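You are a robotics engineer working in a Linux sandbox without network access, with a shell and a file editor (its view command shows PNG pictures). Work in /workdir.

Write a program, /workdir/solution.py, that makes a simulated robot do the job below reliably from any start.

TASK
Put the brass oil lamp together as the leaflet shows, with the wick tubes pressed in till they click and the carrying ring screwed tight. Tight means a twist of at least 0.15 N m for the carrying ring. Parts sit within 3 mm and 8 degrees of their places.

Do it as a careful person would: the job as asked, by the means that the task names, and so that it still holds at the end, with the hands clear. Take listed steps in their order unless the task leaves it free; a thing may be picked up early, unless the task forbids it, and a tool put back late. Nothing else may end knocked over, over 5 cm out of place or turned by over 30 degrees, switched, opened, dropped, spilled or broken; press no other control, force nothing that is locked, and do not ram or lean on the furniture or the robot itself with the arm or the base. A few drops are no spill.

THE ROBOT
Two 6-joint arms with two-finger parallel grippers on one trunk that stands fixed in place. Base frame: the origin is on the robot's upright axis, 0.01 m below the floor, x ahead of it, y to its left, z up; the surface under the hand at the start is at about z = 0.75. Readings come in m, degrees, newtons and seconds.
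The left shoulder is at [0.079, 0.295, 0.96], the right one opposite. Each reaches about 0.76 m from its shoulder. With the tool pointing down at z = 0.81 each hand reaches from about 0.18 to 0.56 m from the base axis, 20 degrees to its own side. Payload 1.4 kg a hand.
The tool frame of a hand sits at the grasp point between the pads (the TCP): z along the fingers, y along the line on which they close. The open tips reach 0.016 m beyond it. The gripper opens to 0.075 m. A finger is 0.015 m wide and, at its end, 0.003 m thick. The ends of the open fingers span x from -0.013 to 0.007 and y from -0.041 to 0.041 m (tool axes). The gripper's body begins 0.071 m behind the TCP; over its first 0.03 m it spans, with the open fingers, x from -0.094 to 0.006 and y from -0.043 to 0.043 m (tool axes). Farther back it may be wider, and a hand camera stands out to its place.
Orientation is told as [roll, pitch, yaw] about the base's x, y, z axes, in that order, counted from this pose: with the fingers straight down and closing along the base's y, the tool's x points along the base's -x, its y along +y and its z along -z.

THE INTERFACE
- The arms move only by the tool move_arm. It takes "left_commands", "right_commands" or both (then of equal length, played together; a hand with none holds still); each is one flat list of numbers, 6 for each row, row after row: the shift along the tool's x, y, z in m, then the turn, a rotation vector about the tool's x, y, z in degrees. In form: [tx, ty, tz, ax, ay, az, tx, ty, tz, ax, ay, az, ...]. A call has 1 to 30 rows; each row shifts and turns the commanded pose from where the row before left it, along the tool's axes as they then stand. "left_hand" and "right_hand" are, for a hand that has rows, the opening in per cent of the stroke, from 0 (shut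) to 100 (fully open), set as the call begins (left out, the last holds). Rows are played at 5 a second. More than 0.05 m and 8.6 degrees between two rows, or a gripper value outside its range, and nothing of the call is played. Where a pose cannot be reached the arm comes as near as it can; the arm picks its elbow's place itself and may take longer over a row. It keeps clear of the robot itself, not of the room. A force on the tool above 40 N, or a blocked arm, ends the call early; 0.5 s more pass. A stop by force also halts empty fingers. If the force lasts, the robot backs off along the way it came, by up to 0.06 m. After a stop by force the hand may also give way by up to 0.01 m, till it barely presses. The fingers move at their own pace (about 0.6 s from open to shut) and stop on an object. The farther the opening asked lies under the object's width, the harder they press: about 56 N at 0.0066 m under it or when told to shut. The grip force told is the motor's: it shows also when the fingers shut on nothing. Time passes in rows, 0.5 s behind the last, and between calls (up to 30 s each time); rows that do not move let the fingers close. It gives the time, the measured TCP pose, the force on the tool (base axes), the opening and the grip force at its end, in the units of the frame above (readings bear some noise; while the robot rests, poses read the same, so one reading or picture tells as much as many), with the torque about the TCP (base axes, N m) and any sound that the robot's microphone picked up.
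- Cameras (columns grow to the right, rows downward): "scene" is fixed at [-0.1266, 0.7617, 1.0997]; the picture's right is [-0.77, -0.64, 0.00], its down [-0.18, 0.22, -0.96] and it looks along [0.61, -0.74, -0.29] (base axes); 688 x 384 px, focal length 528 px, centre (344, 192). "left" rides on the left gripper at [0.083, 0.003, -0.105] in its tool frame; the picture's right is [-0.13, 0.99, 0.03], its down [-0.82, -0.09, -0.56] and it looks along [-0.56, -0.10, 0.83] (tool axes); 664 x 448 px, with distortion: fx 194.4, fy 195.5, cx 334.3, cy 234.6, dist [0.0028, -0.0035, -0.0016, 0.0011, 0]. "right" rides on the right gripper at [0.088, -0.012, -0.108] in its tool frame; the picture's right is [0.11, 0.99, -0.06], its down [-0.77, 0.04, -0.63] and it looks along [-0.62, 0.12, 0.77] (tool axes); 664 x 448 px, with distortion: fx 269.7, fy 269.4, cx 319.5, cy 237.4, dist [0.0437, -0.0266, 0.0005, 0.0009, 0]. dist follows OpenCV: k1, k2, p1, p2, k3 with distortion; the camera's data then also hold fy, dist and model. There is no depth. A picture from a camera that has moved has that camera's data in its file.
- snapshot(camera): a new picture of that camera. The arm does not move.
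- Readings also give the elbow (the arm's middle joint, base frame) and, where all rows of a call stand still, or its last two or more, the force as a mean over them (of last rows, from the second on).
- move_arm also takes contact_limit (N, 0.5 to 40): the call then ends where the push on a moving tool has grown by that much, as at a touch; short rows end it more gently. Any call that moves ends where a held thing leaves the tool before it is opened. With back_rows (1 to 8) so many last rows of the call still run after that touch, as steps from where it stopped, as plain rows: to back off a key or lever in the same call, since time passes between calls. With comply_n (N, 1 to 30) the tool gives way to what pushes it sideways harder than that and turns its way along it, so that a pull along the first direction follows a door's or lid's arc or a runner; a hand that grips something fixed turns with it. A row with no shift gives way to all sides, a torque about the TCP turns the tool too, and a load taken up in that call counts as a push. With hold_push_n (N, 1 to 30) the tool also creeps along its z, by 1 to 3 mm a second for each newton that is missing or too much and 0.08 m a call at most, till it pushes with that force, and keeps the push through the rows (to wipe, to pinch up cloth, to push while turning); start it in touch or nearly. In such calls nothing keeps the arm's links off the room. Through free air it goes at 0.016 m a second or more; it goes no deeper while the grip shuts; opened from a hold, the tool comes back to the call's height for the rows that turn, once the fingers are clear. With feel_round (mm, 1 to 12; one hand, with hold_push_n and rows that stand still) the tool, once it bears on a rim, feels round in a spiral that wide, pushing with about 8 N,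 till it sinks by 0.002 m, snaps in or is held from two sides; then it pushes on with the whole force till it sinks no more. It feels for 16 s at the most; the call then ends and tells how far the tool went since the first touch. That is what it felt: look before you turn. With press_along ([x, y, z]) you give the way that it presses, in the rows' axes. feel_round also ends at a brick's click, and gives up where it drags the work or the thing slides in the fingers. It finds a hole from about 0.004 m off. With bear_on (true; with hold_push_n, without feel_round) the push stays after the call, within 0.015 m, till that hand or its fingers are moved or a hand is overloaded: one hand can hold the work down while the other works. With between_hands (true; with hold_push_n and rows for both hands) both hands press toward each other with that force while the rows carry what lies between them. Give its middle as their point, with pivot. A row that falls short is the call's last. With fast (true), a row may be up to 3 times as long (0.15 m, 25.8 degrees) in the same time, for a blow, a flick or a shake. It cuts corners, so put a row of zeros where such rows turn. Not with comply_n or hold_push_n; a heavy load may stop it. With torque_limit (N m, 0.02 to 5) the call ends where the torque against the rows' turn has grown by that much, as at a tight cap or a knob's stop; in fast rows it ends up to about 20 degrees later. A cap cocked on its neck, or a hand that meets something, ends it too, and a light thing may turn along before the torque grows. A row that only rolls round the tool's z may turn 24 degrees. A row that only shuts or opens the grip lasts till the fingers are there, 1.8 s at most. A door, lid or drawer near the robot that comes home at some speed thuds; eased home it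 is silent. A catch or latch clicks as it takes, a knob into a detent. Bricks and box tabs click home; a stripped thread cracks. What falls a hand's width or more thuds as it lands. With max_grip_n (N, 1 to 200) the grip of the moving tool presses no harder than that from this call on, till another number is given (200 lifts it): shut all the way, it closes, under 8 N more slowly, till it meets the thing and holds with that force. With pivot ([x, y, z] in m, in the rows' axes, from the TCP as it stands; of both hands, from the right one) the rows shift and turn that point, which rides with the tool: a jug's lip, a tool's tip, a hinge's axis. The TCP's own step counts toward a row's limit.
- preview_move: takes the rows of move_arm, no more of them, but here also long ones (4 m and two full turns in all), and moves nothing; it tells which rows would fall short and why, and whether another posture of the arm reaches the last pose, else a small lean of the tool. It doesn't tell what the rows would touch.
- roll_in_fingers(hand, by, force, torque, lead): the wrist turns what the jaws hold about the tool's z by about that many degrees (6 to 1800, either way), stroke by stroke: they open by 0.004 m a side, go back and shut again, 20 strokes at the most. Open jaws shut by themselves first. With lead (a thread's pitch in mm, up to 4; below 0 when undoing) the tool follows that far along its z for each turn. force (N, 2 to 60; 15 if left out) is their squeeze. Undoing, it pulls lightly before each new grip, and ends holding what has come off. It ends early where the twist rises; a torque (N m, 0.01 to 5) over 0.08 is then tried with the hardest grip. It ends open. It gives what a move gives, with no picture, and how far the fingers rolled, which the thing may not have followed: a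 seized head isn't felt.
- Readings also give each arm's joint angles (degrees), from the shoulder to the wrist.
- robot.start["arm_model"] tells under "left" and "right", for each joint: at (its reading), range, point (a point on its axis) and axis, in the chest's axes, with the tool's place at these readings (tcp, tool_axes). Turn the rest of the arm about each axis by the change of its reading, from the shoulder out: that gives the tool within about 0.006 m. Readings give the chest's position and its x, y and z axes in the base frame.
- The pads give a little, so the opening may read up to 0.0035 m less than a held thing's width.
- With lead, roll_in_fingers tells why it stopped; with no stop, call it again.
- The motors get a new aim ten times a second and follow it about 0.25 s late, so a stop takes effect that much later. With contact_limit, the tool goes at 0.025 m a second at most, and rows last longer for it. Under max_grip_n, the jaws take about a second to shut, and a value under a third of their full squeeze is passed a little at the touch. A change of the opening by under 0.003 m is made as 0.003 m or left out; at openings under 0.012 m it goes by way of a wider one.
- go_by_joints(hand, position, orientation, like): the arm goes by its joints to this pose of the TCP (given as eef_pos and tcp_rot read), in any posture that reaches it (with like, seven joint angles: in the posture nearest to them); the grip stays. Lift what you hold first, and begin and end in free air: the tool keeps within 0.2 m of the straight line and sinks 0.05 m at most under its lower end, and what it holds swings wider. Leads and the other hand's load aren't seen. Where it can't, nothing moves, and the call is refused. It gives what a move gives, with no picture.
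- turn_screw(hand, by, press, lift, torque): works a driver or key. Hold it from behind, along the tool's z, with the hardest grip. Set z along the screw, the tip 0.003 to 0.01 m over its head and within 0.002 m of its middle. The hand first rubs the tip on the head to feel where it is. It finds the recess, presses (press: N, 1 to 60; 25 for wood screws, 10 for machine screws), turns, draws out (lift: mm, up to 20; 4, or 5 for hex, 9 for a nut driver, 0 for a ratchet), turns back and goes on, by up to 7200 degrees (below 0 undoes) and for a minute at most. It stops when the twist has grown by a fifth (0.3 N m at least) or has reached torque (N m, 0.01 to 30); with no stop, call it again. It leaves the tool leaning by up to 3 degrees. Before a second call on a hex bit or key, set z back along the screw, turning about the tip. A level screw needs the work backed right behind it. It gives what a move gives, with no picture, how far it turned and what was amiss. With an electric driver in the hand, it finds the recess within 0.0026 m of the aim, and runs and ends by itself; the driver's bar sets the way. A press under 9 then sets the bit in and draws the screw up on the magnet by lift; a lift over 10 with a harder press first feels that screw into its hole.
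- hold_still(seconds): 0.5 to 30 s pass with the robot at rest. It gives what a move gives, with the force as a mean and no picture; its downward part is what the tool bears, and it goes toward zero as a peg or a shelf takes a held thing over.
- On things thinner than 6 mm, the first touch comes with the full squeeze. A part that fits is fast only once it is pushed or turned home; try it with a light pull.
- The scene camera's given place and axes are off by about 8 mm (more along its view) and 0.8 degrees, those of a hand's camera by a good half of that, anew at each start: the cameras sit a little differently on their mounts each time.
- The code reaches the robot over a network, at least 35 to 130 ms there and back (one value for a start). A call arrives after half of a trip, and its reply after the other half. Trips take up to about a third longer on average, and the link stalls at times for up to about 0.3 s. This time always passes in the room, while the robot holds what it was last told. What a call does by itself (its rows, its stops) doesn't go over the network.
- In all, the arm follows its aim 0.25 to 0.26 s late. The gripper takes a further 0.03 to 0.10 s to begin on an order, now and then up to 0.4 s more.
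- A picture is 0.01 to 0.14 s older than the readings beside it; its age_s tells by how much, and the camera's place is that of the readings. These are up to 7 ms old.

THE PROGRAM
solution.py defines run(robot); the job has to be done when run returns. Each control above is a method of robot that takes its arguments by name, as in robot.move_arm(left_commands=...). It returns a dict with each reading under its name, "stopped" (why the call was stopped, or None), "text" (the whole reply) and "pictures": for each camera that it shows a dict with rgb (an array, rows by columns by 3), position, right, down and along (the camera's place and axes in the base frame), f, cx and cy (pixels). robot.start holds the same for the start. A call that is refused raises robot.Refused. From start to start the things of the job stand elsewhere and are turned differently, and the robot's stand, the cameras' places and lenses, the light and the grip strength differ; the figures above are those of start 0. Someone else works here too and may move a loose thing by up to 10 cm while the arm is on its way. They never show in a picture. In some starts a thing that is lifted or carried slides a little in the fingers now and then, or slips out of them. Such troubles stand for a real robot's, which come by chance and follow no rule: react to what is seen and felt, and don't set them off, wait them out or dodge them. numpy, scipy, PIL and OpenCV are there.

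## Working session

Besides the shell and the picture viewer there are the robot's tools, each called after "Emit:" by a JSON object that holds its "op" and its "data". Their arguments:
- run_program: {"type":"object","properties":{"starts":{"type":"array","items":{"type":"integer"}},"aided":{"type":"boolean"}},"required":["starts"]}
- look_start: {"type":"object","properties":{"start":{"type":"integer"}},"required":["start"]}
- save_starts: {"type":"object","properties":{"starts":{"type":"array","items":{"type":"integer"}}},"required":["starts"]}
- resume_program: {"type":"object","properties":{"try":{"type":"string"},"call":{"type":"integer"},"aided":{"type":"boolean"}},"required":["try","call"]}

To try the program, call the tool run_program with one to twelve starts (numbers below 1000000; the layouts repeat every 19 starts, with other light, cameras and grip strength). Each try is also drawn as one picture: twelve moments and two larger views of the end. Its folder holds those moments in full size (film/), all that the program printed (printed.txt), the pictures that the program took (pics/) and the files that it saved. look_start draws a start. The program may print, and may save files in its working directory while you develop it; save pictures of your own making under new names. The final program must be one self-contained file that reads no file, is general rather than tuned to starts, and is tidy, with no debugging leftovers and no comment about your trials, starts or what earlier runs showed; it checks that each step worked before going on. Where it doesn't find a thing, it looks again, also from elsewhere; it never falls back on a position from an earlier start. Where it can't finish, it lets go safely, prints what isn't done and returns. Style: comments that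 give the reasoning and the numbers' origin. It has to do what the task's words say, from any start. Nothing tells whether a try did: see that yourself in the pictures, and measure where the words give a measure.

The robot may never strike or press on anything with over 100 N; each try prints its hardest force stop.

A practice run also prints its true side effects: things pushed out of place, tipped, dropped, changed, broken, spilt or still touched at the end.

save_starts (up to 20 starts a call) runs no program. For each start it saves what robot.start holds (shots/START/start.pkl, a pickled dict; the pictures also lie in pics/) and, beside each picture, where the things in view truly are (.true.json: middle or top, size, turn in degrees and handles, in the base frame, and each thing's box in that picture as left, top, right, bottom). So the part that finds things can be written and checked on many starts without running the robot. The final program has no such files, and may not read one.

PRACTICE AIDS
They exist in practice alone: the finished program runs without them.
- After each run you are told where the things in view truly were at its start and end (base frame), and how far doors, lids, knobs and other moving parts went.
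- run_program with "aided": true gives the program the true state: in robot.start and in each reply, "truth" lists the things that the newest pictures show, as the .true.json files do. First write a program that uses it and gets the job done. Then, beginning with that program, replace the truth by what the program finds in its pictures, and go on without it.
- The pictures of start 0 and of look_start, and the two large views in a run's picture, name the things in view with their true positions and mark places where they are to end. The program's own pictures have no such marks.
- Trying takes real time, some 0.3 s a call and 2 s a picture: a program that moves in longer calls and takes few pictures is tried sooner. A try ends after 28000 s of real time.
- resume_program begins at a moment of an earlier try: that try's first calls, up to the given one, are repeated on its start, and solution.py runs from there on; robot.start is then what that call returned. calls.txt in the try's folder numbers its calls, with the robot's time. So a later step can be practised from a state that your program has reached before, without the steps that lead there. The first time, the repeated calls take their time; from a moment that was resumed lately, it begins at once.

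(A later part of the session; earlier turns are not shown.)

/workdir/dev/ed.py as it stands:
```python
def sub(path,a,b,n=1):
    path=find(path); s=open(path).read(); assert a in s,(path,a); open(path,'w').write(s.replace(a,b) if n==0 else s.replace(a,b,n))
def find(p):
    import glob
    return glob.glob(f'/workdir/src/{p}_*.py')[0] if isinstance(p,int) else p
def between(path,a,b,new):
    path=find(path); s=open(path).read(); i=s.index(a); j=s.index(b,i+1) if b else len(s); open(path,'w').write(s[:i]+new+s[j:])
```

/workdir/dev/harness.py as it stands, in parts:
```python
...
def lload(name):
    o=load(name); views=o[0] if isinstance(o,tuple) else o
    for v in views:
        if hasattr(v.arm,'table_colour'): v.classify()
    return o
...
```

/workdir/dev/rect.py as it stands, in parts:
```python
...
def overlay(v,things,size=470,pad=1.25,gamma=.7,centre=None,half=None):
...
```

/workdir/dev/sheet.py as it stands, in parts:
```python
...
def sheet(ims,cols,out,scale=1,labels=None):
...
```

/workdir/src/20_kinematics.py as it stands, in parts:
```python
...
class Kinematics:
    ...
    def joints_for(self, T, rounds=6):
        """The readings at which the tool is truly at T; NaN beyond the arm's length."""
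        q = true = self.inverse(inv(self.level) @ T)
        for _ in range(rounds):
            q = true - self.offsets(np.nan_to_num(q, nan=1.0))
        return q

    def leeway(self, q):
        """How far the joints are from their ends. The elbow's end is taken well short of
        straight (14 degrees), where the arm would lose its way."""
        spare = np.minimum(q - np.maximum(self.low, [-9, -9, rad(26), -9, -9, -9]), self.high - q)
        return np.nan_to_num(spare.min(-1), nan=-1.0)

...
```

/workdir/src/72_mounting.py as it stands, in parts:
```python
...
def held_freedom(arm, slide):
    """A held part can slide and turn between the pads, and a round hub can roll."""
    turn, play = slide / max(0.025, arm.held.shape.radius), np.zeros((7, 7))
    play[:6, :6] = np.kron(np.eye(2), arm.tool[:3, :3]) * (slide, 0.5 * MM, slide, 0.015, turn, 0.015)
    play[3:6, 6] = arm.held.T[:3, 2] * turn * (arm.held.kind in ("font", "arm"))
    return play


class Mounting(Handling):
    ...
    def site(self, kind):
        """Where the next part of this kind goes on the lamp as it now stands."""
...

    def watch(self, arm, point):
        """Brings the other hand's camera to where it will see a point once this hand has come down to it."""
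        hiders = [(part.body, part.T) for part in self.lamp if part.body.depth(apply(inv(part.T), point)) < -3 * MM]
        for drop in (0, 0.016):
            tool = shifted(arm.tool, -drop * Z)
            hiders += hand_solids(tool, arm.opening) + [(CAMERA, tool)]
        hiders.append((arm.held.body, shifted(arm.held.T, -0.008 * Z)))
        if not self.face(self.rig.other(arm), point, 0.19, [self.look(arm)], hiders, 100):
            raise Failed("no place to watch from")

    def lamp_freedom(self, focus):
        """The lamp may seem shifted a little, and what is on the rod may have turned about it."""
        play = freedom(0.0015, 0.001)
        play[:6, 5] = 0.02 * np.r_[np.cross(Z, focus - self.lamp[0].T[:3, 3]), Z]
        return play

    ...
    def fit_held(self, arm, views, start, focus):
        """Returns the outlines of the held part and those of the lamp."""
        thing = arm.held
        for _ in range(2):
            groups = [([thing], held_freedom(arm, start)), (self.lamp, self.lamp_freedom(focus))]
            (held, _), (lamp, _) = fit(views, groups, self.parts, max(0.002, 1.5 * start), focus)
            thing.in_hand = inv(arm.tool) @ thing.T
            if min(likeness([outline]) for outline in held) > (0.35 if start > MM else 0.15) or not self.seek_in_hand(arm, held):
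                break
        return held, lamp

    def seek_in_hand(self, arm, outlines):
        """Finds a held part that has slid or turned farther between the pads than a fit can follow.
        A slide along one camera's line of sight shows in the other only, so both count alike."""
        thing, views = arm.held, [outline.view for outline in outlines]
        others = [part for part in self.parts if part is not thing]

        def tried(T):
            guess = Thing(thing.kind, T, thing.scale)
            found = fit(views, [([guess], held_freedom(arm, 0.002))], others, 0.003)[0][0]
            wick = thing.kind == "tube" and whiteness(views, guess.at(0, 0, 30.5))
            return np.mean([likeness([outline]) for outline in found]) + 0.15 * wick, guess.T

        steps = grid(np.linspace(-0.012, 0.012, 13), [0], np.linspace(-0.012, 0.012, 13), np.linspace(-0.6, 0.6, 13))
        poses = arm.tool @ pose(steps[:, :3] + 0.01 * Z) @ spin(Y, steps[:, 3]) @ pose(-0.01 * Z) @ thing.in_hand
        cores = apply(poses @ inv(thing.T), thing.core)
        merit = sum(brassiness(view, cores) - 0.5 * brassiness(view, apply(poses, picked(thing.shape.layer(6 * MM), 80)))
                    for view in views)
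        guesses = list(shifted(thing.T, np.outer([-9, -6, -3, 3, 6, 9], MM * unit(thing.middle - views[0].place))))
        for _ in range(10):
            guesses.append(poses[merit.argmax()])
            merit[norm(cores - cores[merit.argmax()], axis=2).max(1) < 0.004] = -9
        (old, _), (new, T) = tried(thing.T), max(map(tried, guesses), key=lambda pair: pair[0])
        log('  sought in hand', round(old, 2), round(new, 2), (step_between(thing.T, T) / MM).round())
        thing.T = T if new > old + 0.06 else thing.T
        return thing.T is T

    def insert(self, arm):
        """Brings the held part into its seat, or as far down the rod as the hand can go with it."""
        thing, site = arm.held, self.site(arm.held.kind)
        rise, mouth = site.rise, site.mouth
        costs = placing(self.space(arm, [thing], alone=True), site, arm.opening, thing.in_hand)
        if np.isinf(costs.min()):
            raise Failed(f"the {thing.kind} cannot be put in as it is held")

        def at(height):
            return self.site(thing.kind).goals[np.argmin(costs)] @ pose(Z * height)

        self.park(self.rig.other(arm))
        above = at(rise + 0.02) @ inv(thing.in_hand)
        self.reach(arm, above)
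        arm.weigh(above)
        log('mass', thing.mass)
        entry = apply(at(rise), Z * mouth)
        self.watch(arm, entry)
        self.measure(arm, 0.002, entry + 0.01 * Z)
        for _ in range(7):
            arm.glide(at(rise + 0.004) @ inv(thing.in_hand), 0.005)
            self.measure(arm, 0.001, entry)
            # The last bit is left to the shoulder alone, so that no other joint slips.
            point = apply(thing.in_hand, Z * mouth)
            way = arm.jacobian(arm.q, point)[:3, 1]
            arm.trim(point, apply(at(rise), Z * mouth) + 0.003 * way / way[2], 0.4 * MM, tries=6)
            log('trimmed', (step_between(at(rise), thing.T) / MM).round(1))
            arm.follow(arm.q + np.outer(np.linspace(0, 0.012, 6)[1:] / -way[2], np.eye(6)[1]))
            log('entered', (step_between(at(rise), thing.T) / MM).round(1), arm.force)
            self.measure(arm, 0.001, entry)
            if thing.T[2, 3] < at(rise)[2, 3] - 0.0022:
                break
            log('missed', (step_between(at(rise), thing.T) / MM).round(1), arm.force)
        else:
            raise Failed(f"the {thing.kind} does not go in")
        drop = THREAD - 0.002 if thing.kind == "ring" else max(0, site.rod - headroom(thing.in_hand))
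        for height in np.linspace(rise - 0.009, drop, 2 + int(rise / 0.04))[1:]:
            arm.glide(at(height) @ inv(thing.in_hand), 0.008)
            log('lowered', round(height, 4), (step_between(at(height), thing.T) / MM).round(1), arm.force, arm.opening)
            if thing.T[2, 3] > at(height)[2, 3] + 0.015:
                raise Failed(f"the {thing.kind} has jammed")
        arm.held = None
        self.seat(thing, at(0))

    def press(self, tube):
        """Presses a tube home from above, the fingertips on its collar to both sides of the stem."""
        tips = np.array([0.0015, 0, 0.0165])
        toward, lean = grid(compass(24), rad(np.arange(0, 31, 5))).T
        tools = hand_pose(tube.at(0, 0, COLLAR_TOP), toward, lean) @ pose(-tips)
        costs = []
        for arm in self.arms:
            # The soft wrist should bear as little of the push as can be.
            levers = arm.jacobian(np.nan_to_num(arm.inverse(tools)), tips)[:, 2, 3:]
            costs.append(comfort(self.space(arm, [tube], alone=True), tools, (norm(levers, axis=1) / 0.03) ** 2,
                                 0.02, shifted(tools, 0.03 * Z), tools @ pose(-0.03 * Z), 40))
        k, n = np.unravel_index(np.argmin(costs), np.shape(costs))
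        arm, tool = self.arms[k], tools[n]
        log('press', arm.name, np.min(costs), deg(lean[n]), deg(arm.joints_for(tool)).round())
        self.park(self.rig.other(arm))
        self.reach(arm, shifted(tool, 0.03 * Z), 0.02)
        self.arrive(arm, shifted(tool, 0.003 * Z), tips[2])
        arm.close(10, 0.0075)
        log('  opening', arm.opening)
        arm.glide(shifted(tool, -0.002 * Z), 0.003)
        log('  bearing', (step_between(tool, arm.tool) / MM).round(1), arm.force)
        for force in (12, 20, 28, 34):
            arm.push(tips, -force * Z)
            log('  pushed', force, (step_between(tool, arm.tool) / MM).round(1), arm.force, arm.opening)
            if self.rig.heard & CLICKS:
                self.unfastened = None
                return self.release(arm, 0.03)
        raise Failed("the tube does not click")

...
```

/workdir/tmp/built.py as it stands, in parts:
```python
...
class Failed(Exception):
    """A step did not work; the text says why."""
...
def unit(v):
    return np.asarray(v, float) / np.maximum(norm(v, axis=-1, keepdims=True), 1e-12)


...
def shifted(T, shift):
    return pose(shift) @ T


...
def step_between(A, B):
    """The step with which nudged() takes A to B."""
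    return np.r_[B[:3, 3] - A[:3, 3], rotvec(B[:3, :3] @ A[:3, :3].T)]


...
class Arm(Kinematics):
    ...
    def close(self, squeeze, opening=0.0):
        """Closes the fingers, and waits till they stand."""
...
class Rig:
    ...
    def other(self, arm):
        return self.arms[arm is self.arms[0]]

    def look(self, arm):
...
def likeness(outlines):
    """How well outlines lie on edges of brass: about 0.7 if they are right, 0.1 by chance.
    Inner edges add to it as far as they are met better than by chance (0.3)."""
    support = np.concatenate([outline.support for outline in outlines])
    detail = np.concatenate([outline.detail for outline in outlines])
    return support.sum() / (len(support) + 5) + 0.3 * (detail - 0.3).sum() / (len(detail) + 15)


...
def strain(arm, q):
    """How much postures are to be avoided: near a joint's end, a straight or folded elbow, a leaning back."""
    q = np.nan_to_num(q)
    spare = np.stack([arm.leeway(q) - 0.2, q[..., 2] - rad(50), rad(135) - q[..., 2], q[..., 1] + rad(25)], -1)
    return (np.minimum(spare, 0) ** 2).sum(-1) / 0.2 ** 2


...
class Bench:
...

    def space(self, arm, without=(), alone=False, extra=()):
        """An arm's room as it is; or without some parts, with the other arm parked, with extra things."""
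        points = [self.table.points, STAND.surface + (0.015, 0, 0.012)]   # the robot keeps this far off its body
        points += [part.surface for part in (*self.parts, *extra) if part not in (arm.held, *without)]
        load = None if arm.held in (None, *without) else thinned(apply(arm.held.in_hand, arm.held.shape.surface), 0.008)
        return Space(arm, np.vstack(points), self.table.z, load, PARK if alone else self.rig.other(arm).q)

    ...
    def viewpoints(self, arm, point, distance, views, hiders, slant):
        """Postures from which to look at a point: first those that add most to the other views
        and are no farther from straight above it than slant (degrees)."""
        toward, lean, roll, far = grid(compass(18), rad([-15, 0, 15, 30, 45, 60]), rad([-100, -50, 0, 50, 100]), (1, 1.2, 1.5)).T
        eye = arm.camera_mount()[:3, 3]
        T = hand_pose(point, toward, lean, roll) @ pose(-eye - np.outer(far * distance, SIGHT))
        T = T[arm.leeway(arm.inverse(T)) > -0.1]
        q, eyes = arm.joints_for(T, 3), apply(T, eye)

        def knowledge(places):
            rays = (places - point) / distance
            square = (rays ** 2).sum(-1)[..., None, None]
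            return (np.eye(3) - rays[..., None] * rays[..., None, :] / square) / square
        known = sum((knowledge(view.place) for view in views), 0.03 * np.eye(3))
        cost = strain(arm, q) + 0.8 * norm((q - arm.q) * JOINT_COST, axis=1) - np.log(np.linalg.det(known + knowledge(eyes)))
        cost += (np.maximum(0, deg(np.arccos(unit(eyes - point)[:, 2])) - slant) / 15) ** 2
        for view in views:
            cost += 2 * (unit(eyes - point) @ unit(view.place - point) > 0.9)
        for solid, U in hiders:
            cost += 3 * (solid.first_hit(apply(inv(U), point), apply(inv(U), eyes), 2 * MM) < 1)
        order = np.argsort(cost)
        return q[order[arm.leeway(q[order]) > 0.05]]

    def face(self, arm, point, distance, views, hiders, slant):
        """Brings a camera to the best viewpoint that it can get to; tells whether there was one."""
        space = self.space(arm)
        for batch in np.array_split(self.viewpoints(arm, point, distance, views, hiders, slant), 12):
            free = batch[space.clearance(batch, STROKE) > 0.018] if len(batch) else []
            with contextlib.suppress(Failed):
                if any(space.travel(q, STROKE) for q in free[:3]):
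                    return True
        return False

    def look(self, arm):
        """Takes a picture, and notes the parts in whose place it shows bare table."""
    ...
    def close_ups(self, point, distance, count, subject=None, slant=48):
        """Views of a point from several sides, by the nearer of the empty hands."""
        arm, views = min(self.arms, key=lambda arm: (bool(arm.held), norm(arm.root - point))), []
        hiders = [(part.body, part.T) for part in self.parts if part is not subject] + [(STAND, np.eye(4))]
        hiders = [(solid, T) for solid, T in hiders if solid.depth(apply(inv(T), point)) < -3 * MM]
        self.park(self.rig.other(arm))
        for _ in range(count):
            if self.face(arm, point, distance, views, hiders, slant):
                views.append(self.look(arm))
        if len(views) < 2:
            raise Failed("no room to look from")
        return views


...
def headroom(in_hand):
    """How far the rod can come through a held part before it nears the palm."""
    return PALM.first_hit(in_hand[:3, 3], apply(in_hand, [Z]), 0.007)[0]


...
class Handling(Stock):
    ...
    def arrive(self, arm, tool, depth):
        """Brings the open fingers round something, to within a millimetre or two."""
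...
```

```bash
cd /workdir/dev && cat > e.py <<'EOF'
from ed import *
between(72,'        thing = arm.held\n        for _ in range(2):','    def seek_in_hand','''        thing = arm.held
        for sought in (False, True):
            groups = [([thing], held_freedom(arm, start)), (self.lamp, self.lamp_freedom(focus))]
            (held, _), (lamp, _) = fit(views, groups, self.parts, max(0.002, 1.5 * start), focus)
            if sought or min(likeness([outline]) for outline in held) > (0.5 if start > MM else 0.15):
                thing.in_hand = inv(arm.tool) @ thing.T
                return held, lamp
            self.seek_in_hand(arm, held)
            start = MM

''')
between(72,'        (old, _), (new, T) = tried','    def insert(','''        (old, near), (new, far) = tried(thing.T), max(map(tried, guesses), key=lambda pair: pair[0])
        if new > old + 0.05: log('  sought in hand', round(old, 2), round(new, 2), (step_between(thing.T, far) / MM).round())   #dev
        thing.T = far if new > old + 0.05 else near

''')
sub(60,'''near a joint's end, a straight or folded elbow, a leaning back."""
    q = np.nan_to_num(q)
    spare = np.stack([arm.leeway(q) - 0.2, q[..., 2] - rad(50), rad(135) - q[..., 2], q[..., 1] + rad(25)], -1)''','''near a joint's end, a straight or folded elbow, a leaning
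    back, and a hand turned so far sideways that two axes nearly meet and the calibration holds badly."""
    q = np.nan_to_num(q)
    spare = np.stack([arm.leeway(q) - 0.2, q[..., 2] - rad(50), rad(135) - q[..., 2], q[..., 1] + rad(25),
                      rad(70) - np.abs(q[..., 4] - np.pi / 2)], -1)''')
EOF
python e.py; (python t_ih.py tube > ../tmp/a.txt 2>&1 &  python t_ih.py cap shield ring arm lid > ../tmp/b.txt 2>&1; wait); cat ../tmp/a.txt ../tmp/b.txt | sed 's/np.float64//g'
```

```text
   038:18 672 ((0.37), (0.49), array([   7.,   -8.,    4., -278., -248.,   -2.])) [0.34 0.34] [   7.   -7.    5. -274. -239.   -2.]
   bad 038:18 672 (29, 89) 5.4 d 7 0 true [0.34 0.34] [56, 30] got [0.5  0.14] [((0.38), (0.45))]
   bad 038:4 585 (29, 101) 18.1 d 7 -3 true [0.65 0.38] [55, 31] got [0.31 0.21] [((0.2), (0.35))]
   bad 038:6 406 (29, 111) 6.9 d 7 0 true [0.29 0.43] [47, 27] got [0.04 0.23] [((0.21), (0.27))]
   038:6 460 ((0.37), (0.45), array([ 0., -0.,  0., 23., 22., -0.])) [0.4  0.41] [-1.  1.  2. 26. 24.  0.]
   bad 039:1 563 (28, 113) 19.5 d 5 0 true [0.   0.41] [0, 40] got [0.3  0.04] [((0.1), (0.25))]
   bad 039:1 563 (28, 113) 7.7 d 3 1 true [0.   0.41] [0, 40] got [0.33 0.07] [((0.22), (0.3))]
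   bad 039:10 705 (30, 55) 3.8 d 8 -14 true [0.67 0.26] [42, 5] got [0.61 0.03] [((0.1), (0.31))]
   039:2 484 ((0.43), (0.68), array([ 4., -5.,  2., -4., -9., -1.])) [0.72 0.45] [ 4. -4.  0. 15. 17. -0.]
   039:7 577 ((0.28), (0.52), array([ -8.,   2.,  -5.,  -2., -30.,  -1.])) [0.6  0.27] [-9.  4. -4.  1. 40.  4.]
   039:7 734 ((0.38), (0.51), array([-7.,  2., -3., 24., 55.,  1.])) [0.61 0.18] [-7.  4. -3.  1. 40. -2.]
   bad 039:7 734 (6, 89) 3.1 d 7 -4 true [0.61 0.18] [59, 22] got [0.62 0.14] []
   bad 039:7 944 (29, 109) 5.2 d 7 0 true [0.59 0.28] [60, 30] got [0.5  0.12] [((0.19), (0.34))]
tube 110 >1.5mm: 10 >3: 8 [ 3.1  3.8  5.2  5.4  6.9  7.7 18.1 19.5] 0.9s
   bad 038:6 673 (6, 117) 3.0 d 7 18 true [0.52 0.47] [37, 15] got [0.5  0.31] []
   038:8 821 ((0.58), (0.64), array([ -0.,   1.,   0., -16., -12.,   0.])) [0.75 0.4 ] [ 1. -0.  1. -7.  4.  0.]
cap 40 >1.5mm: 2 >3: 1 [0.7 0.7 0.8 0.9 1.  1.  1.6 3. ] 0.7s
   bad 039:1 1156 (12, 96) 20.2 d 6 -21 true [0.67 0.65] [48, 65] got [0.21 0.33] []
   bad 039:13 1105 (29, 84) 8.0 d 6 11 true [0.52 0.46] [44, 60] got [0.36 0.17] [((0.23), (0.31))]
shield 40 >1.5mm: 6 >3: 2 [ 1.2  1.4  1.6  1.7  1.7  2.   8.  20.2] 0.8s
   bad 038:18 1004 (29, 106) 5.0 d 7 0 true [0.7  0.65] [39, 67] got [0.3 0.7] []
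   bad 039:15 1101 (30, 95) 8.0 d 7 17 true [0.46 0.63] [36, 47] got [0.36 0.15] [((0.19), (0.29))]
   039:2 1431 ((0.18), (0.57), array([  -2.,   -6.,  -11., -105.,   53.,    3.])) [0.43 0.71] [  -4.   -7.  -10. -112.   51.    2.]
   bad 039:7 1356 (21, 107) 4.7 d 7 2 true [0.53 0.61] [36, 38] got [0.26 0.56] []
ring 26 >1.5mm: 6 >3: 3 [1.1 1.1 1.6 1.7 2.9 4.7 5.  8. ] 1.2s
arm 40 >1.5mm: 0 >3: 0 [0.6 0.7 0.7 0.7 0.8 0.8 0.9 1.5] 0.7s
   039:10 995 ((0.12), (0.61), array([-2., -1., -8.,  5., 18.,  1.])) [0.56 0.64] [-1. -1. -9.  3. -0.  1.]
lid 26 >1.5mm: 0 >3: 0 [0.2 0.2 0.3 0.3 0.3 0.4 0.4 0.5] 0.7s
```

```bash
cd /workdir/dev && awk '$1>=660 && $1<=700' ../runs/038_start18/log.txt | cut -c1-150 | head -14; cat > t_a.py <<'EOF'
from rect import *
ims=[]
for f in ('038_start18/d_0672','039_start1/d_0563'):
    views,arm,lamp,parts,focus,start=lload(f'/workdir/runs/{f}_m_tube.pkl')
    t=arm.held; j=Job.__new__(Job); j.lamp,j.parts=lamp,parts
    ims+=[overlay(v,[t]+lamp,400,centre=focus+.01*Z,half=.04) for v in views]
    j.fit_held(arm,views,start,focus)
    ims+=[overlay(v,[t]+lamp,400,centre=focus+.01*Z,half=.04) for v in views]
sheet(ims,4,'/workdir/tmp/s.png')
EOF
python t_a.py
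```

```text
662 1106s   arrived [ 0.4 -0.5 -0.1]
664 1108s   closed 0.0148 [ 0.6 -1.  -0.1  6.4  1.9 -4.9]
667 1118s mass 0.032641318030260484
672 1122s measure [0.2 0.1 0.5 6.6 7.8 0.2] lamp [-0.6 -0.9  1.  31.8] [0.44 0.19] [0.7  0.62]
675 1124s measure [-0.   0.   0.6 -0.1 -0.8  0. ] lamp [-0.8 -0.2  0.3  8.3] [0.47 0.28] [0.7  0.59]
679 1130s trimmed True [  0.2  -0.2   3.3  -1.4   6.5 -22.1]
680 1131s entered [ -0.2   0.9  -7.6  14.6  13.1 -21. ] [0.1 1.8 0.5]
682 1131s measure [-0.4 -0.1 -0.4 -2.6 -7.6 -0.7] lamp [-0.2  0.7 -0.5 -9.9] [0.41 0.33] [0.66 0.61]
683 1133s lowered 0.0 [ 1.8  0.1  1.6 -5.6  2.9 -0.9] [0.2 0.4 1.1] 0.0148
687 1136s    seated tube [0.91 0.99] [0.63 0.6 ] 0.66 0.4 [-1.3 -0.   1.7 -0. ]
687 1136s checkpoint 09 rss 489 117 cpu 128 22:29
687 1136s press right 0.00016113539382382123 10.0 [ 16.   9. 109.  54.  90.  -1.]
693 1151s   arrived [-0.5 -0.7  1.2]
695 1153s   opening 0.007
```

View /workdir/tmp/s.png

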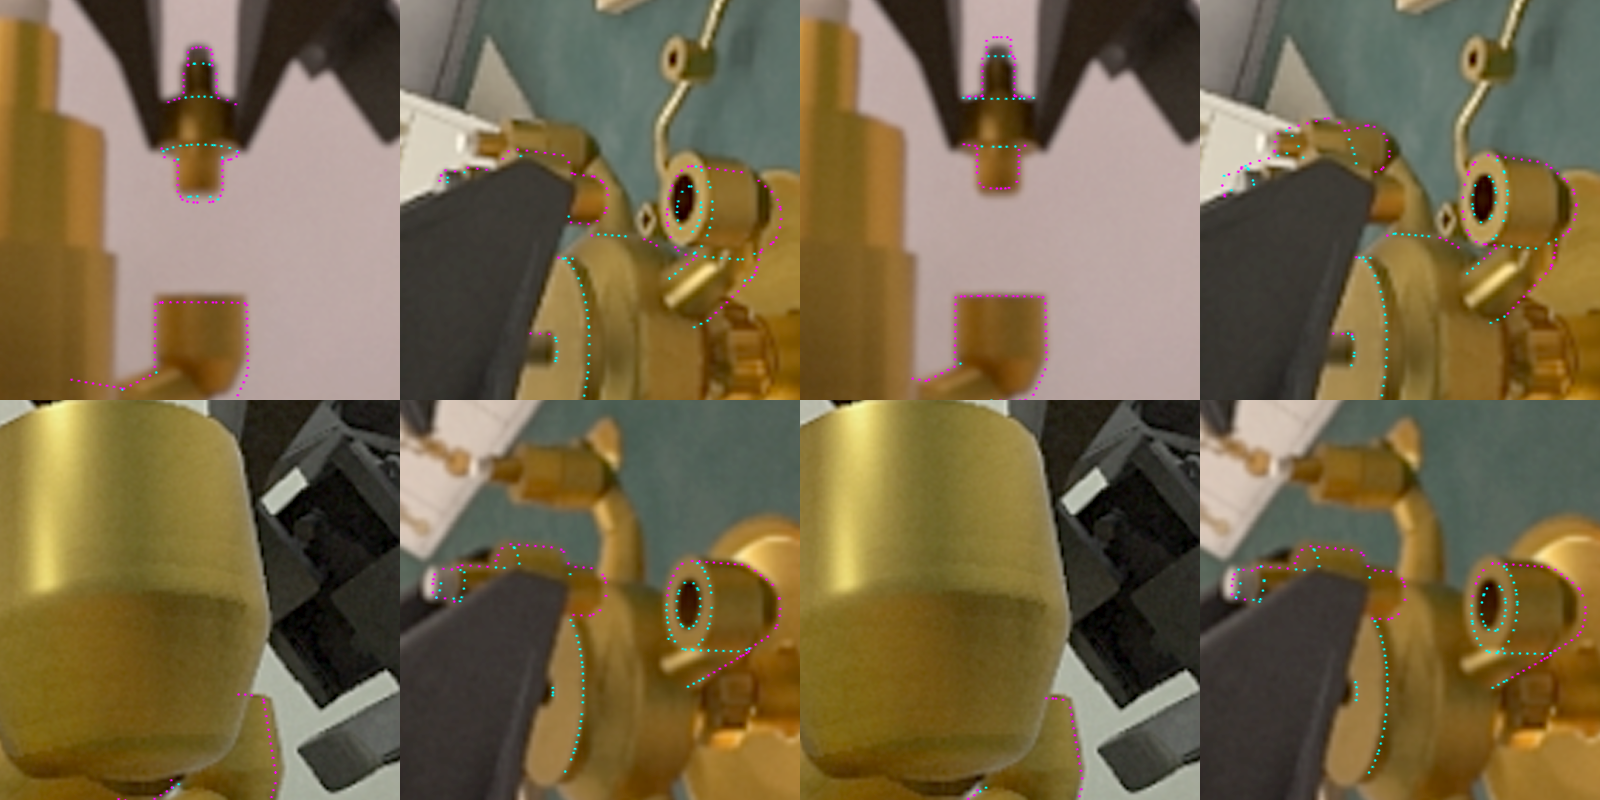

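```bash
cd /workdir/dev && cat > e.py <<'EOF'
from ed import *
sub(72,'''            return np.mean([likeness([outline]) for outline in found]) + 0.15 * wick, guess.T
''','''            match = np.mean([likeness([outline]) + 1.5 / (len(outline.support) + 5) for outline in found])   # 0.3 if hidden
            far = 3 * norm(guess.middle - thing.middle) + 0.25 * norm(step_between(thing.T, guess.T)[3:])
            return match + 0.15 * wick - far, guess.T
''')
sub(72,'if new > old + 0.05: log','if new > old + 0.03: log')
sub(72,'far if new > old + 0.05 else','far if new > old + 0.03 else')
# watcher: clear of the way down, not from straight above
sub(72,'''    def watch(self, arm, point):
        """Brings the other hand's camera to where it will see a point once this hand has come down to it."""
''','''    def watch(self, arm, point, lowest):
        """Brings the other hand's camera to where it will see a point once this hand has come down
        to it, and is clear of this arm all the way to its lowest posture."""
''')
sub(72,'''        if not self.face(self.rig.other(arm), point, 0.19, [self.look(arm)], hiders, 100):''',
'''        space = self.space(self.rig.other(arm), other=np.linspace(arm.q, lowest, 4))
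        if not self.face(space, point, 0.19, [self.look(arm)], hiders, (50, 100)):''')
sub(72,'''        self.watch(arm, entry)
''','''        drop = THREAD - 0.002 if thing.kind == "ring" else max(0, site.rod - headroom(thing.in_hand))
        self.watch(arm, entry, arm.joints_for(at(drop) @ inv(thing.in_hand)))
''')
sub(72,'''            raise Failed(f"the {thing.kind} does not go in")
        drop = THREAD - 0.002 if thing.kind == "ring" else max(0, site.rod - headroom(thing.in_hand))
''','''            raise Failed(f"the {thing.kind} does not go in")
        drop = max(drop, site.rod - headroom(thing.in_hand))
''')
sub(60,'''    def space(self, arm, without=(), alone=False, extra=()):
        """An arm's room as it is; or without some parts, with the other arm parked, with extra things."""''','''    def space(self, arm, without=(), other=None, extra=()):
        """An arm's room as it is; or without some parts, with the other arm in other postures, with extra things."""''')
sub(60,'PARK if alone else self.rig.other(arm).q)','self.rig.other(arm).q if other is None else other)')
for n in (70,72): sub(n,'alone=True','other=PARK',0)
sub(60,'''        and are no farther from straight above it than slant (degrees)."""''','''        and whose slant from straight above it lies in the given range (degrees)."""''')
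sub(60,'''        cost += (np.maximum(0, deg(np.arccos(unit(eyes - point)[:, 2])) - slant) / 15) ** 2''','''        slants = deg(np.arccos(unit(eyes - point)[:, 2]))
        cost += ((slants - np.clip(slants, *slant)) / 15) ** 2''')
sub(60,'''    def face(self, arm, point, distance, views, hiders, slant):''','''    def face(self, space, point, distance, views, hiders, slant):''')
sub(60,'''        space = self.space(arm)
        for batch in np.array_split(self.viewpoints(arm, point,''','''        for batch in np.array_split(self.viewpoints(space.arm, point,''')
sub(60,'if self.face(arm, point, distance, views, hiders, slant):','if self.face(self.space(arm), point, distance, views, hiders, (0, slant)):')
# press
sub(72,'''        self.arrive(arm, shifted(tool, 0.003 * Z), tips[2])
        arm.close(10, 0.0075)
        log('  opening', arm.opening)
''','''        self.arrive(arm, shifted(tool, 0.0055 * Z), tips[2])   # till it clicks, it stands 2 mm proud
        arm.close(10, 0.0075)
        log('  opening', arm.opening)
        if arm.opening > 0.012:
            raise Failed("the fingers have closed on the tube's collar")
''')
sub(72,'(12, 20, 28, 34)','(14, 22, 30, 38)')
EOF
python e.py; grep -n "alone\|\.face(" ../src/*.py; (python t_ih.py tube > ../tmp/a.txt 2>&1 &  python t_ih.py cap shield ring > ../tmp/b.txt 2>&1; wait); cat ../tmp/a.txt ../tmp/b.txt | sed 's/np.float64//g' | grep -v bad; grep -h -B6 "pushed 34" ../runs/039_start{2,11,15}/log.txt | grep -v "0.015" | cut -c1-120
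```

```text
../src/55_search.py:134:    """The share of brass in those pixels where this part alone would show it; 0.6 if there are none."""
../src/60_bench.py:162:            if self.face(self.space(arm), point, distance, views, hiders, (0, slant)):
../src/72_mounting.py:80:        if not self.face(space, point, 0.19, [self.look(arm)], hiders, (50, 100)):
../src/72_mounting.py:163:            # The last bit is left to the shoulder alone, so that no other joint slips.
   038:18 672 ((0.4), (0.46), array([ 3., -4.,  1.,  7.,  4., -0.])) [0.51 0.15] [ 3. -4.  2. 12.  9.  1.]
   038:6 460 ((0.41), (0.48), array([ 0., -0.,  0., 23., 22., -0.])) [0.4  0.41] [-1.  1.  2. 26. 24.  0.]
   039:2 484 ((0.46), (0.7), array([ 4., -5.,  2., -4., -9., -1.])) [0.72 0.45] [ 4. -4.  0. 15. 17. -0.]
   039:7 577 ((0.31), (0.51), array([ -8.,   2.,  -5.,  -2., -30.,  -1.])) [0.6  0.27] [-9.  4. -4.  1. 40.  4.]
   039:7 734 ((0.4), (0.51), array([-7.,  2., -3., 24., 55.,  1.])) [0.61 0.18] [-7.  4. -3.  1. 40. -2.]
tube 110 >1.5mm: 5 >3: 4 [1.2 1.2 1.2 1.8 4.6 5.2 7.5 7.8] 0.9s
   038:8 821 ((0.62), (0.68), array([ -0.,   1.,   0., -16., -12.,   0.])) [0.75 0.4 ] [ 1. -0.  1. -7.  4.  0.]
cap 40 >1.5mm: 2 >3: 1 [0.7 0.7 0.7 0.8 1.  1.  1.6 3. ] 0.7s
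   039:11 1172 ((0.48), (0.53), array([ 0.,  0., -0.,  2., -5.,  3.])) [0.59 0.41] [ -1.   1.   0. -17.  11.   6.]
shield 40 >1.5mm: 7 >3: 3 [ 1.4  1.6  1.7  1.7  2.   8.1  8.3 20.2] 0.8s
   039:2 1431 ((0.19), (0.52), array([  -2.,   -6.,  -11., -105.,   53.,    3.])) [0.43 0.71] [  -4.   -7.  -10. -112.   51.    2.]
ring 26 >1.5mm: 6 >3: 3 [ 1.1  1.1  1.6  1.7  2.9  4.7  5.  11.6] 1.3s
735 1177s   opening 0.0078
736 1178s   bearing [-1.1 -0.7  0.5  4.2  2.2 -3. ] [0.1 0.2 3.4]
737 1182s   pushed 12 [-2.  -1.1  0.1  4.3  3.6 -1.3] [0.2 0.  3.9] 0.0078
738 1186s   pushed 20 [-2.3 -1.1 -0.1  2.5  2.9 -0.1] [ 0.5 -0.5  2.7] 0.0078
739 1190s   pushed 28 [-2.5 -1.5 -0.3  1.8  2.  -1.2] [ 0.3 -0.5  4.1] 0.0078
740 1193s     move_arm {'heard': 'snap'}
740 1193s   pushed 34 [-2.3 -1.7 -0.7  0.3 -1.9 -1.3] [-0.4 -0.2  2.7] 0.0078
--
446 739s   arrived [ 0.3 -0.1 -1. ] [ -4.8  -1.5 -28.2]
449 744s   bearing [ 1.3 -1.1 -0.1  9.   0.9 -8.6] [2.7 2.8 4.5]
--
529 881s   arrived [ 0.6  0.1 -1.3] [ -5.9  -0.1 -26.7]
532 885s   bearing [ 0.6 -1.1 -0.5  1.6  3.5 -6.5] [2.4 1.6 4.1]
--
559 934s   opening 0.008
560 935s   bearing [-2.   0.4  0.  -5.3 -1.   2.2] [0.3 0.  2.1]
561 939s   pushed 12 [-3.3 -1.2 -1.  -9.8  3.4  1.2] [0.6 0.5 2.3] 0.008
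562 943s   pushed 20 [-3.7 -1.8 -0.9 -8.4  3.3 -0.3] [-0.5 -0.6  2.3] 0.008
563 947s   pushed 28 [-4.3 -1.6 -1.1 -7.7  2.9  1.2] [-0.9 -0.4  2.5] 0.008
564 950s     move_arm {'heard': 'snap'}
564 950s   pushed 34 [-4.  -1.6 -2.  -5.7  2.1  0. ] [-0.4  0.5  2.5] 0.008
--
614 1023s   arrived [-0.3 -0.4 -0.3] [ -4.5  -0.6 -26.9]
616 1026s   opening 0.0084
617 1027s   bearing [-0.  -1.3  0.   3.9  1.2 -2.8] [0.9 0.9 3.6]
618 1031s   pushed 12 [-1.  -1.1  0.3  5.3  2.4 -1.2] [-0.7  0.2  2.1] 0.0084
619 1034s   pushed 20 [-1.2 -1.2  0.3  5.4  2.4 -1.2] [-0.1 -0.3  2.6] 0.0084
620 1038s   pushed 28 [-1.2 -1.2  0.4  5.1  2.8 -1.2] [-0.7 -1.6  1.2] 0.0084
621 1042s   pushed 34 [-0.8 -1.9  0.   5.8  2.7 -3. ] [-0.4 -0.4  3. ] 0.0084
--
803 1296s   opening 0.0069
804 1297s   bearing [-0.9  0.7  1.6 -0.5 -0.9 -2.4] [0.1 0.8 4.2]
805 1301s   pushed 12 [-1.4 -0.5  1.1 -3.  -1.2 -1.3] [0.1 0.6 3.3] 0.0072
806 1304s   pushed 20 [-1.9 -0.8  0.9 -5.3 -2.7 -1.9] [-0.8 -0.4  2.9] 0.0072
807 1308s   pushed 28 [-2.5 -1.   0.8 -9.3 -0.9 -0.6] [-0.5  0.3  2.4] 0.0072
808 1312s     move_arm {'heard': 'snap'}
808 1312s   pushed 34 [ -2.4  -1.2  -0.  -12.7  -1.6  -0.6] [1.1 0.2 3.3] 0.0072
```

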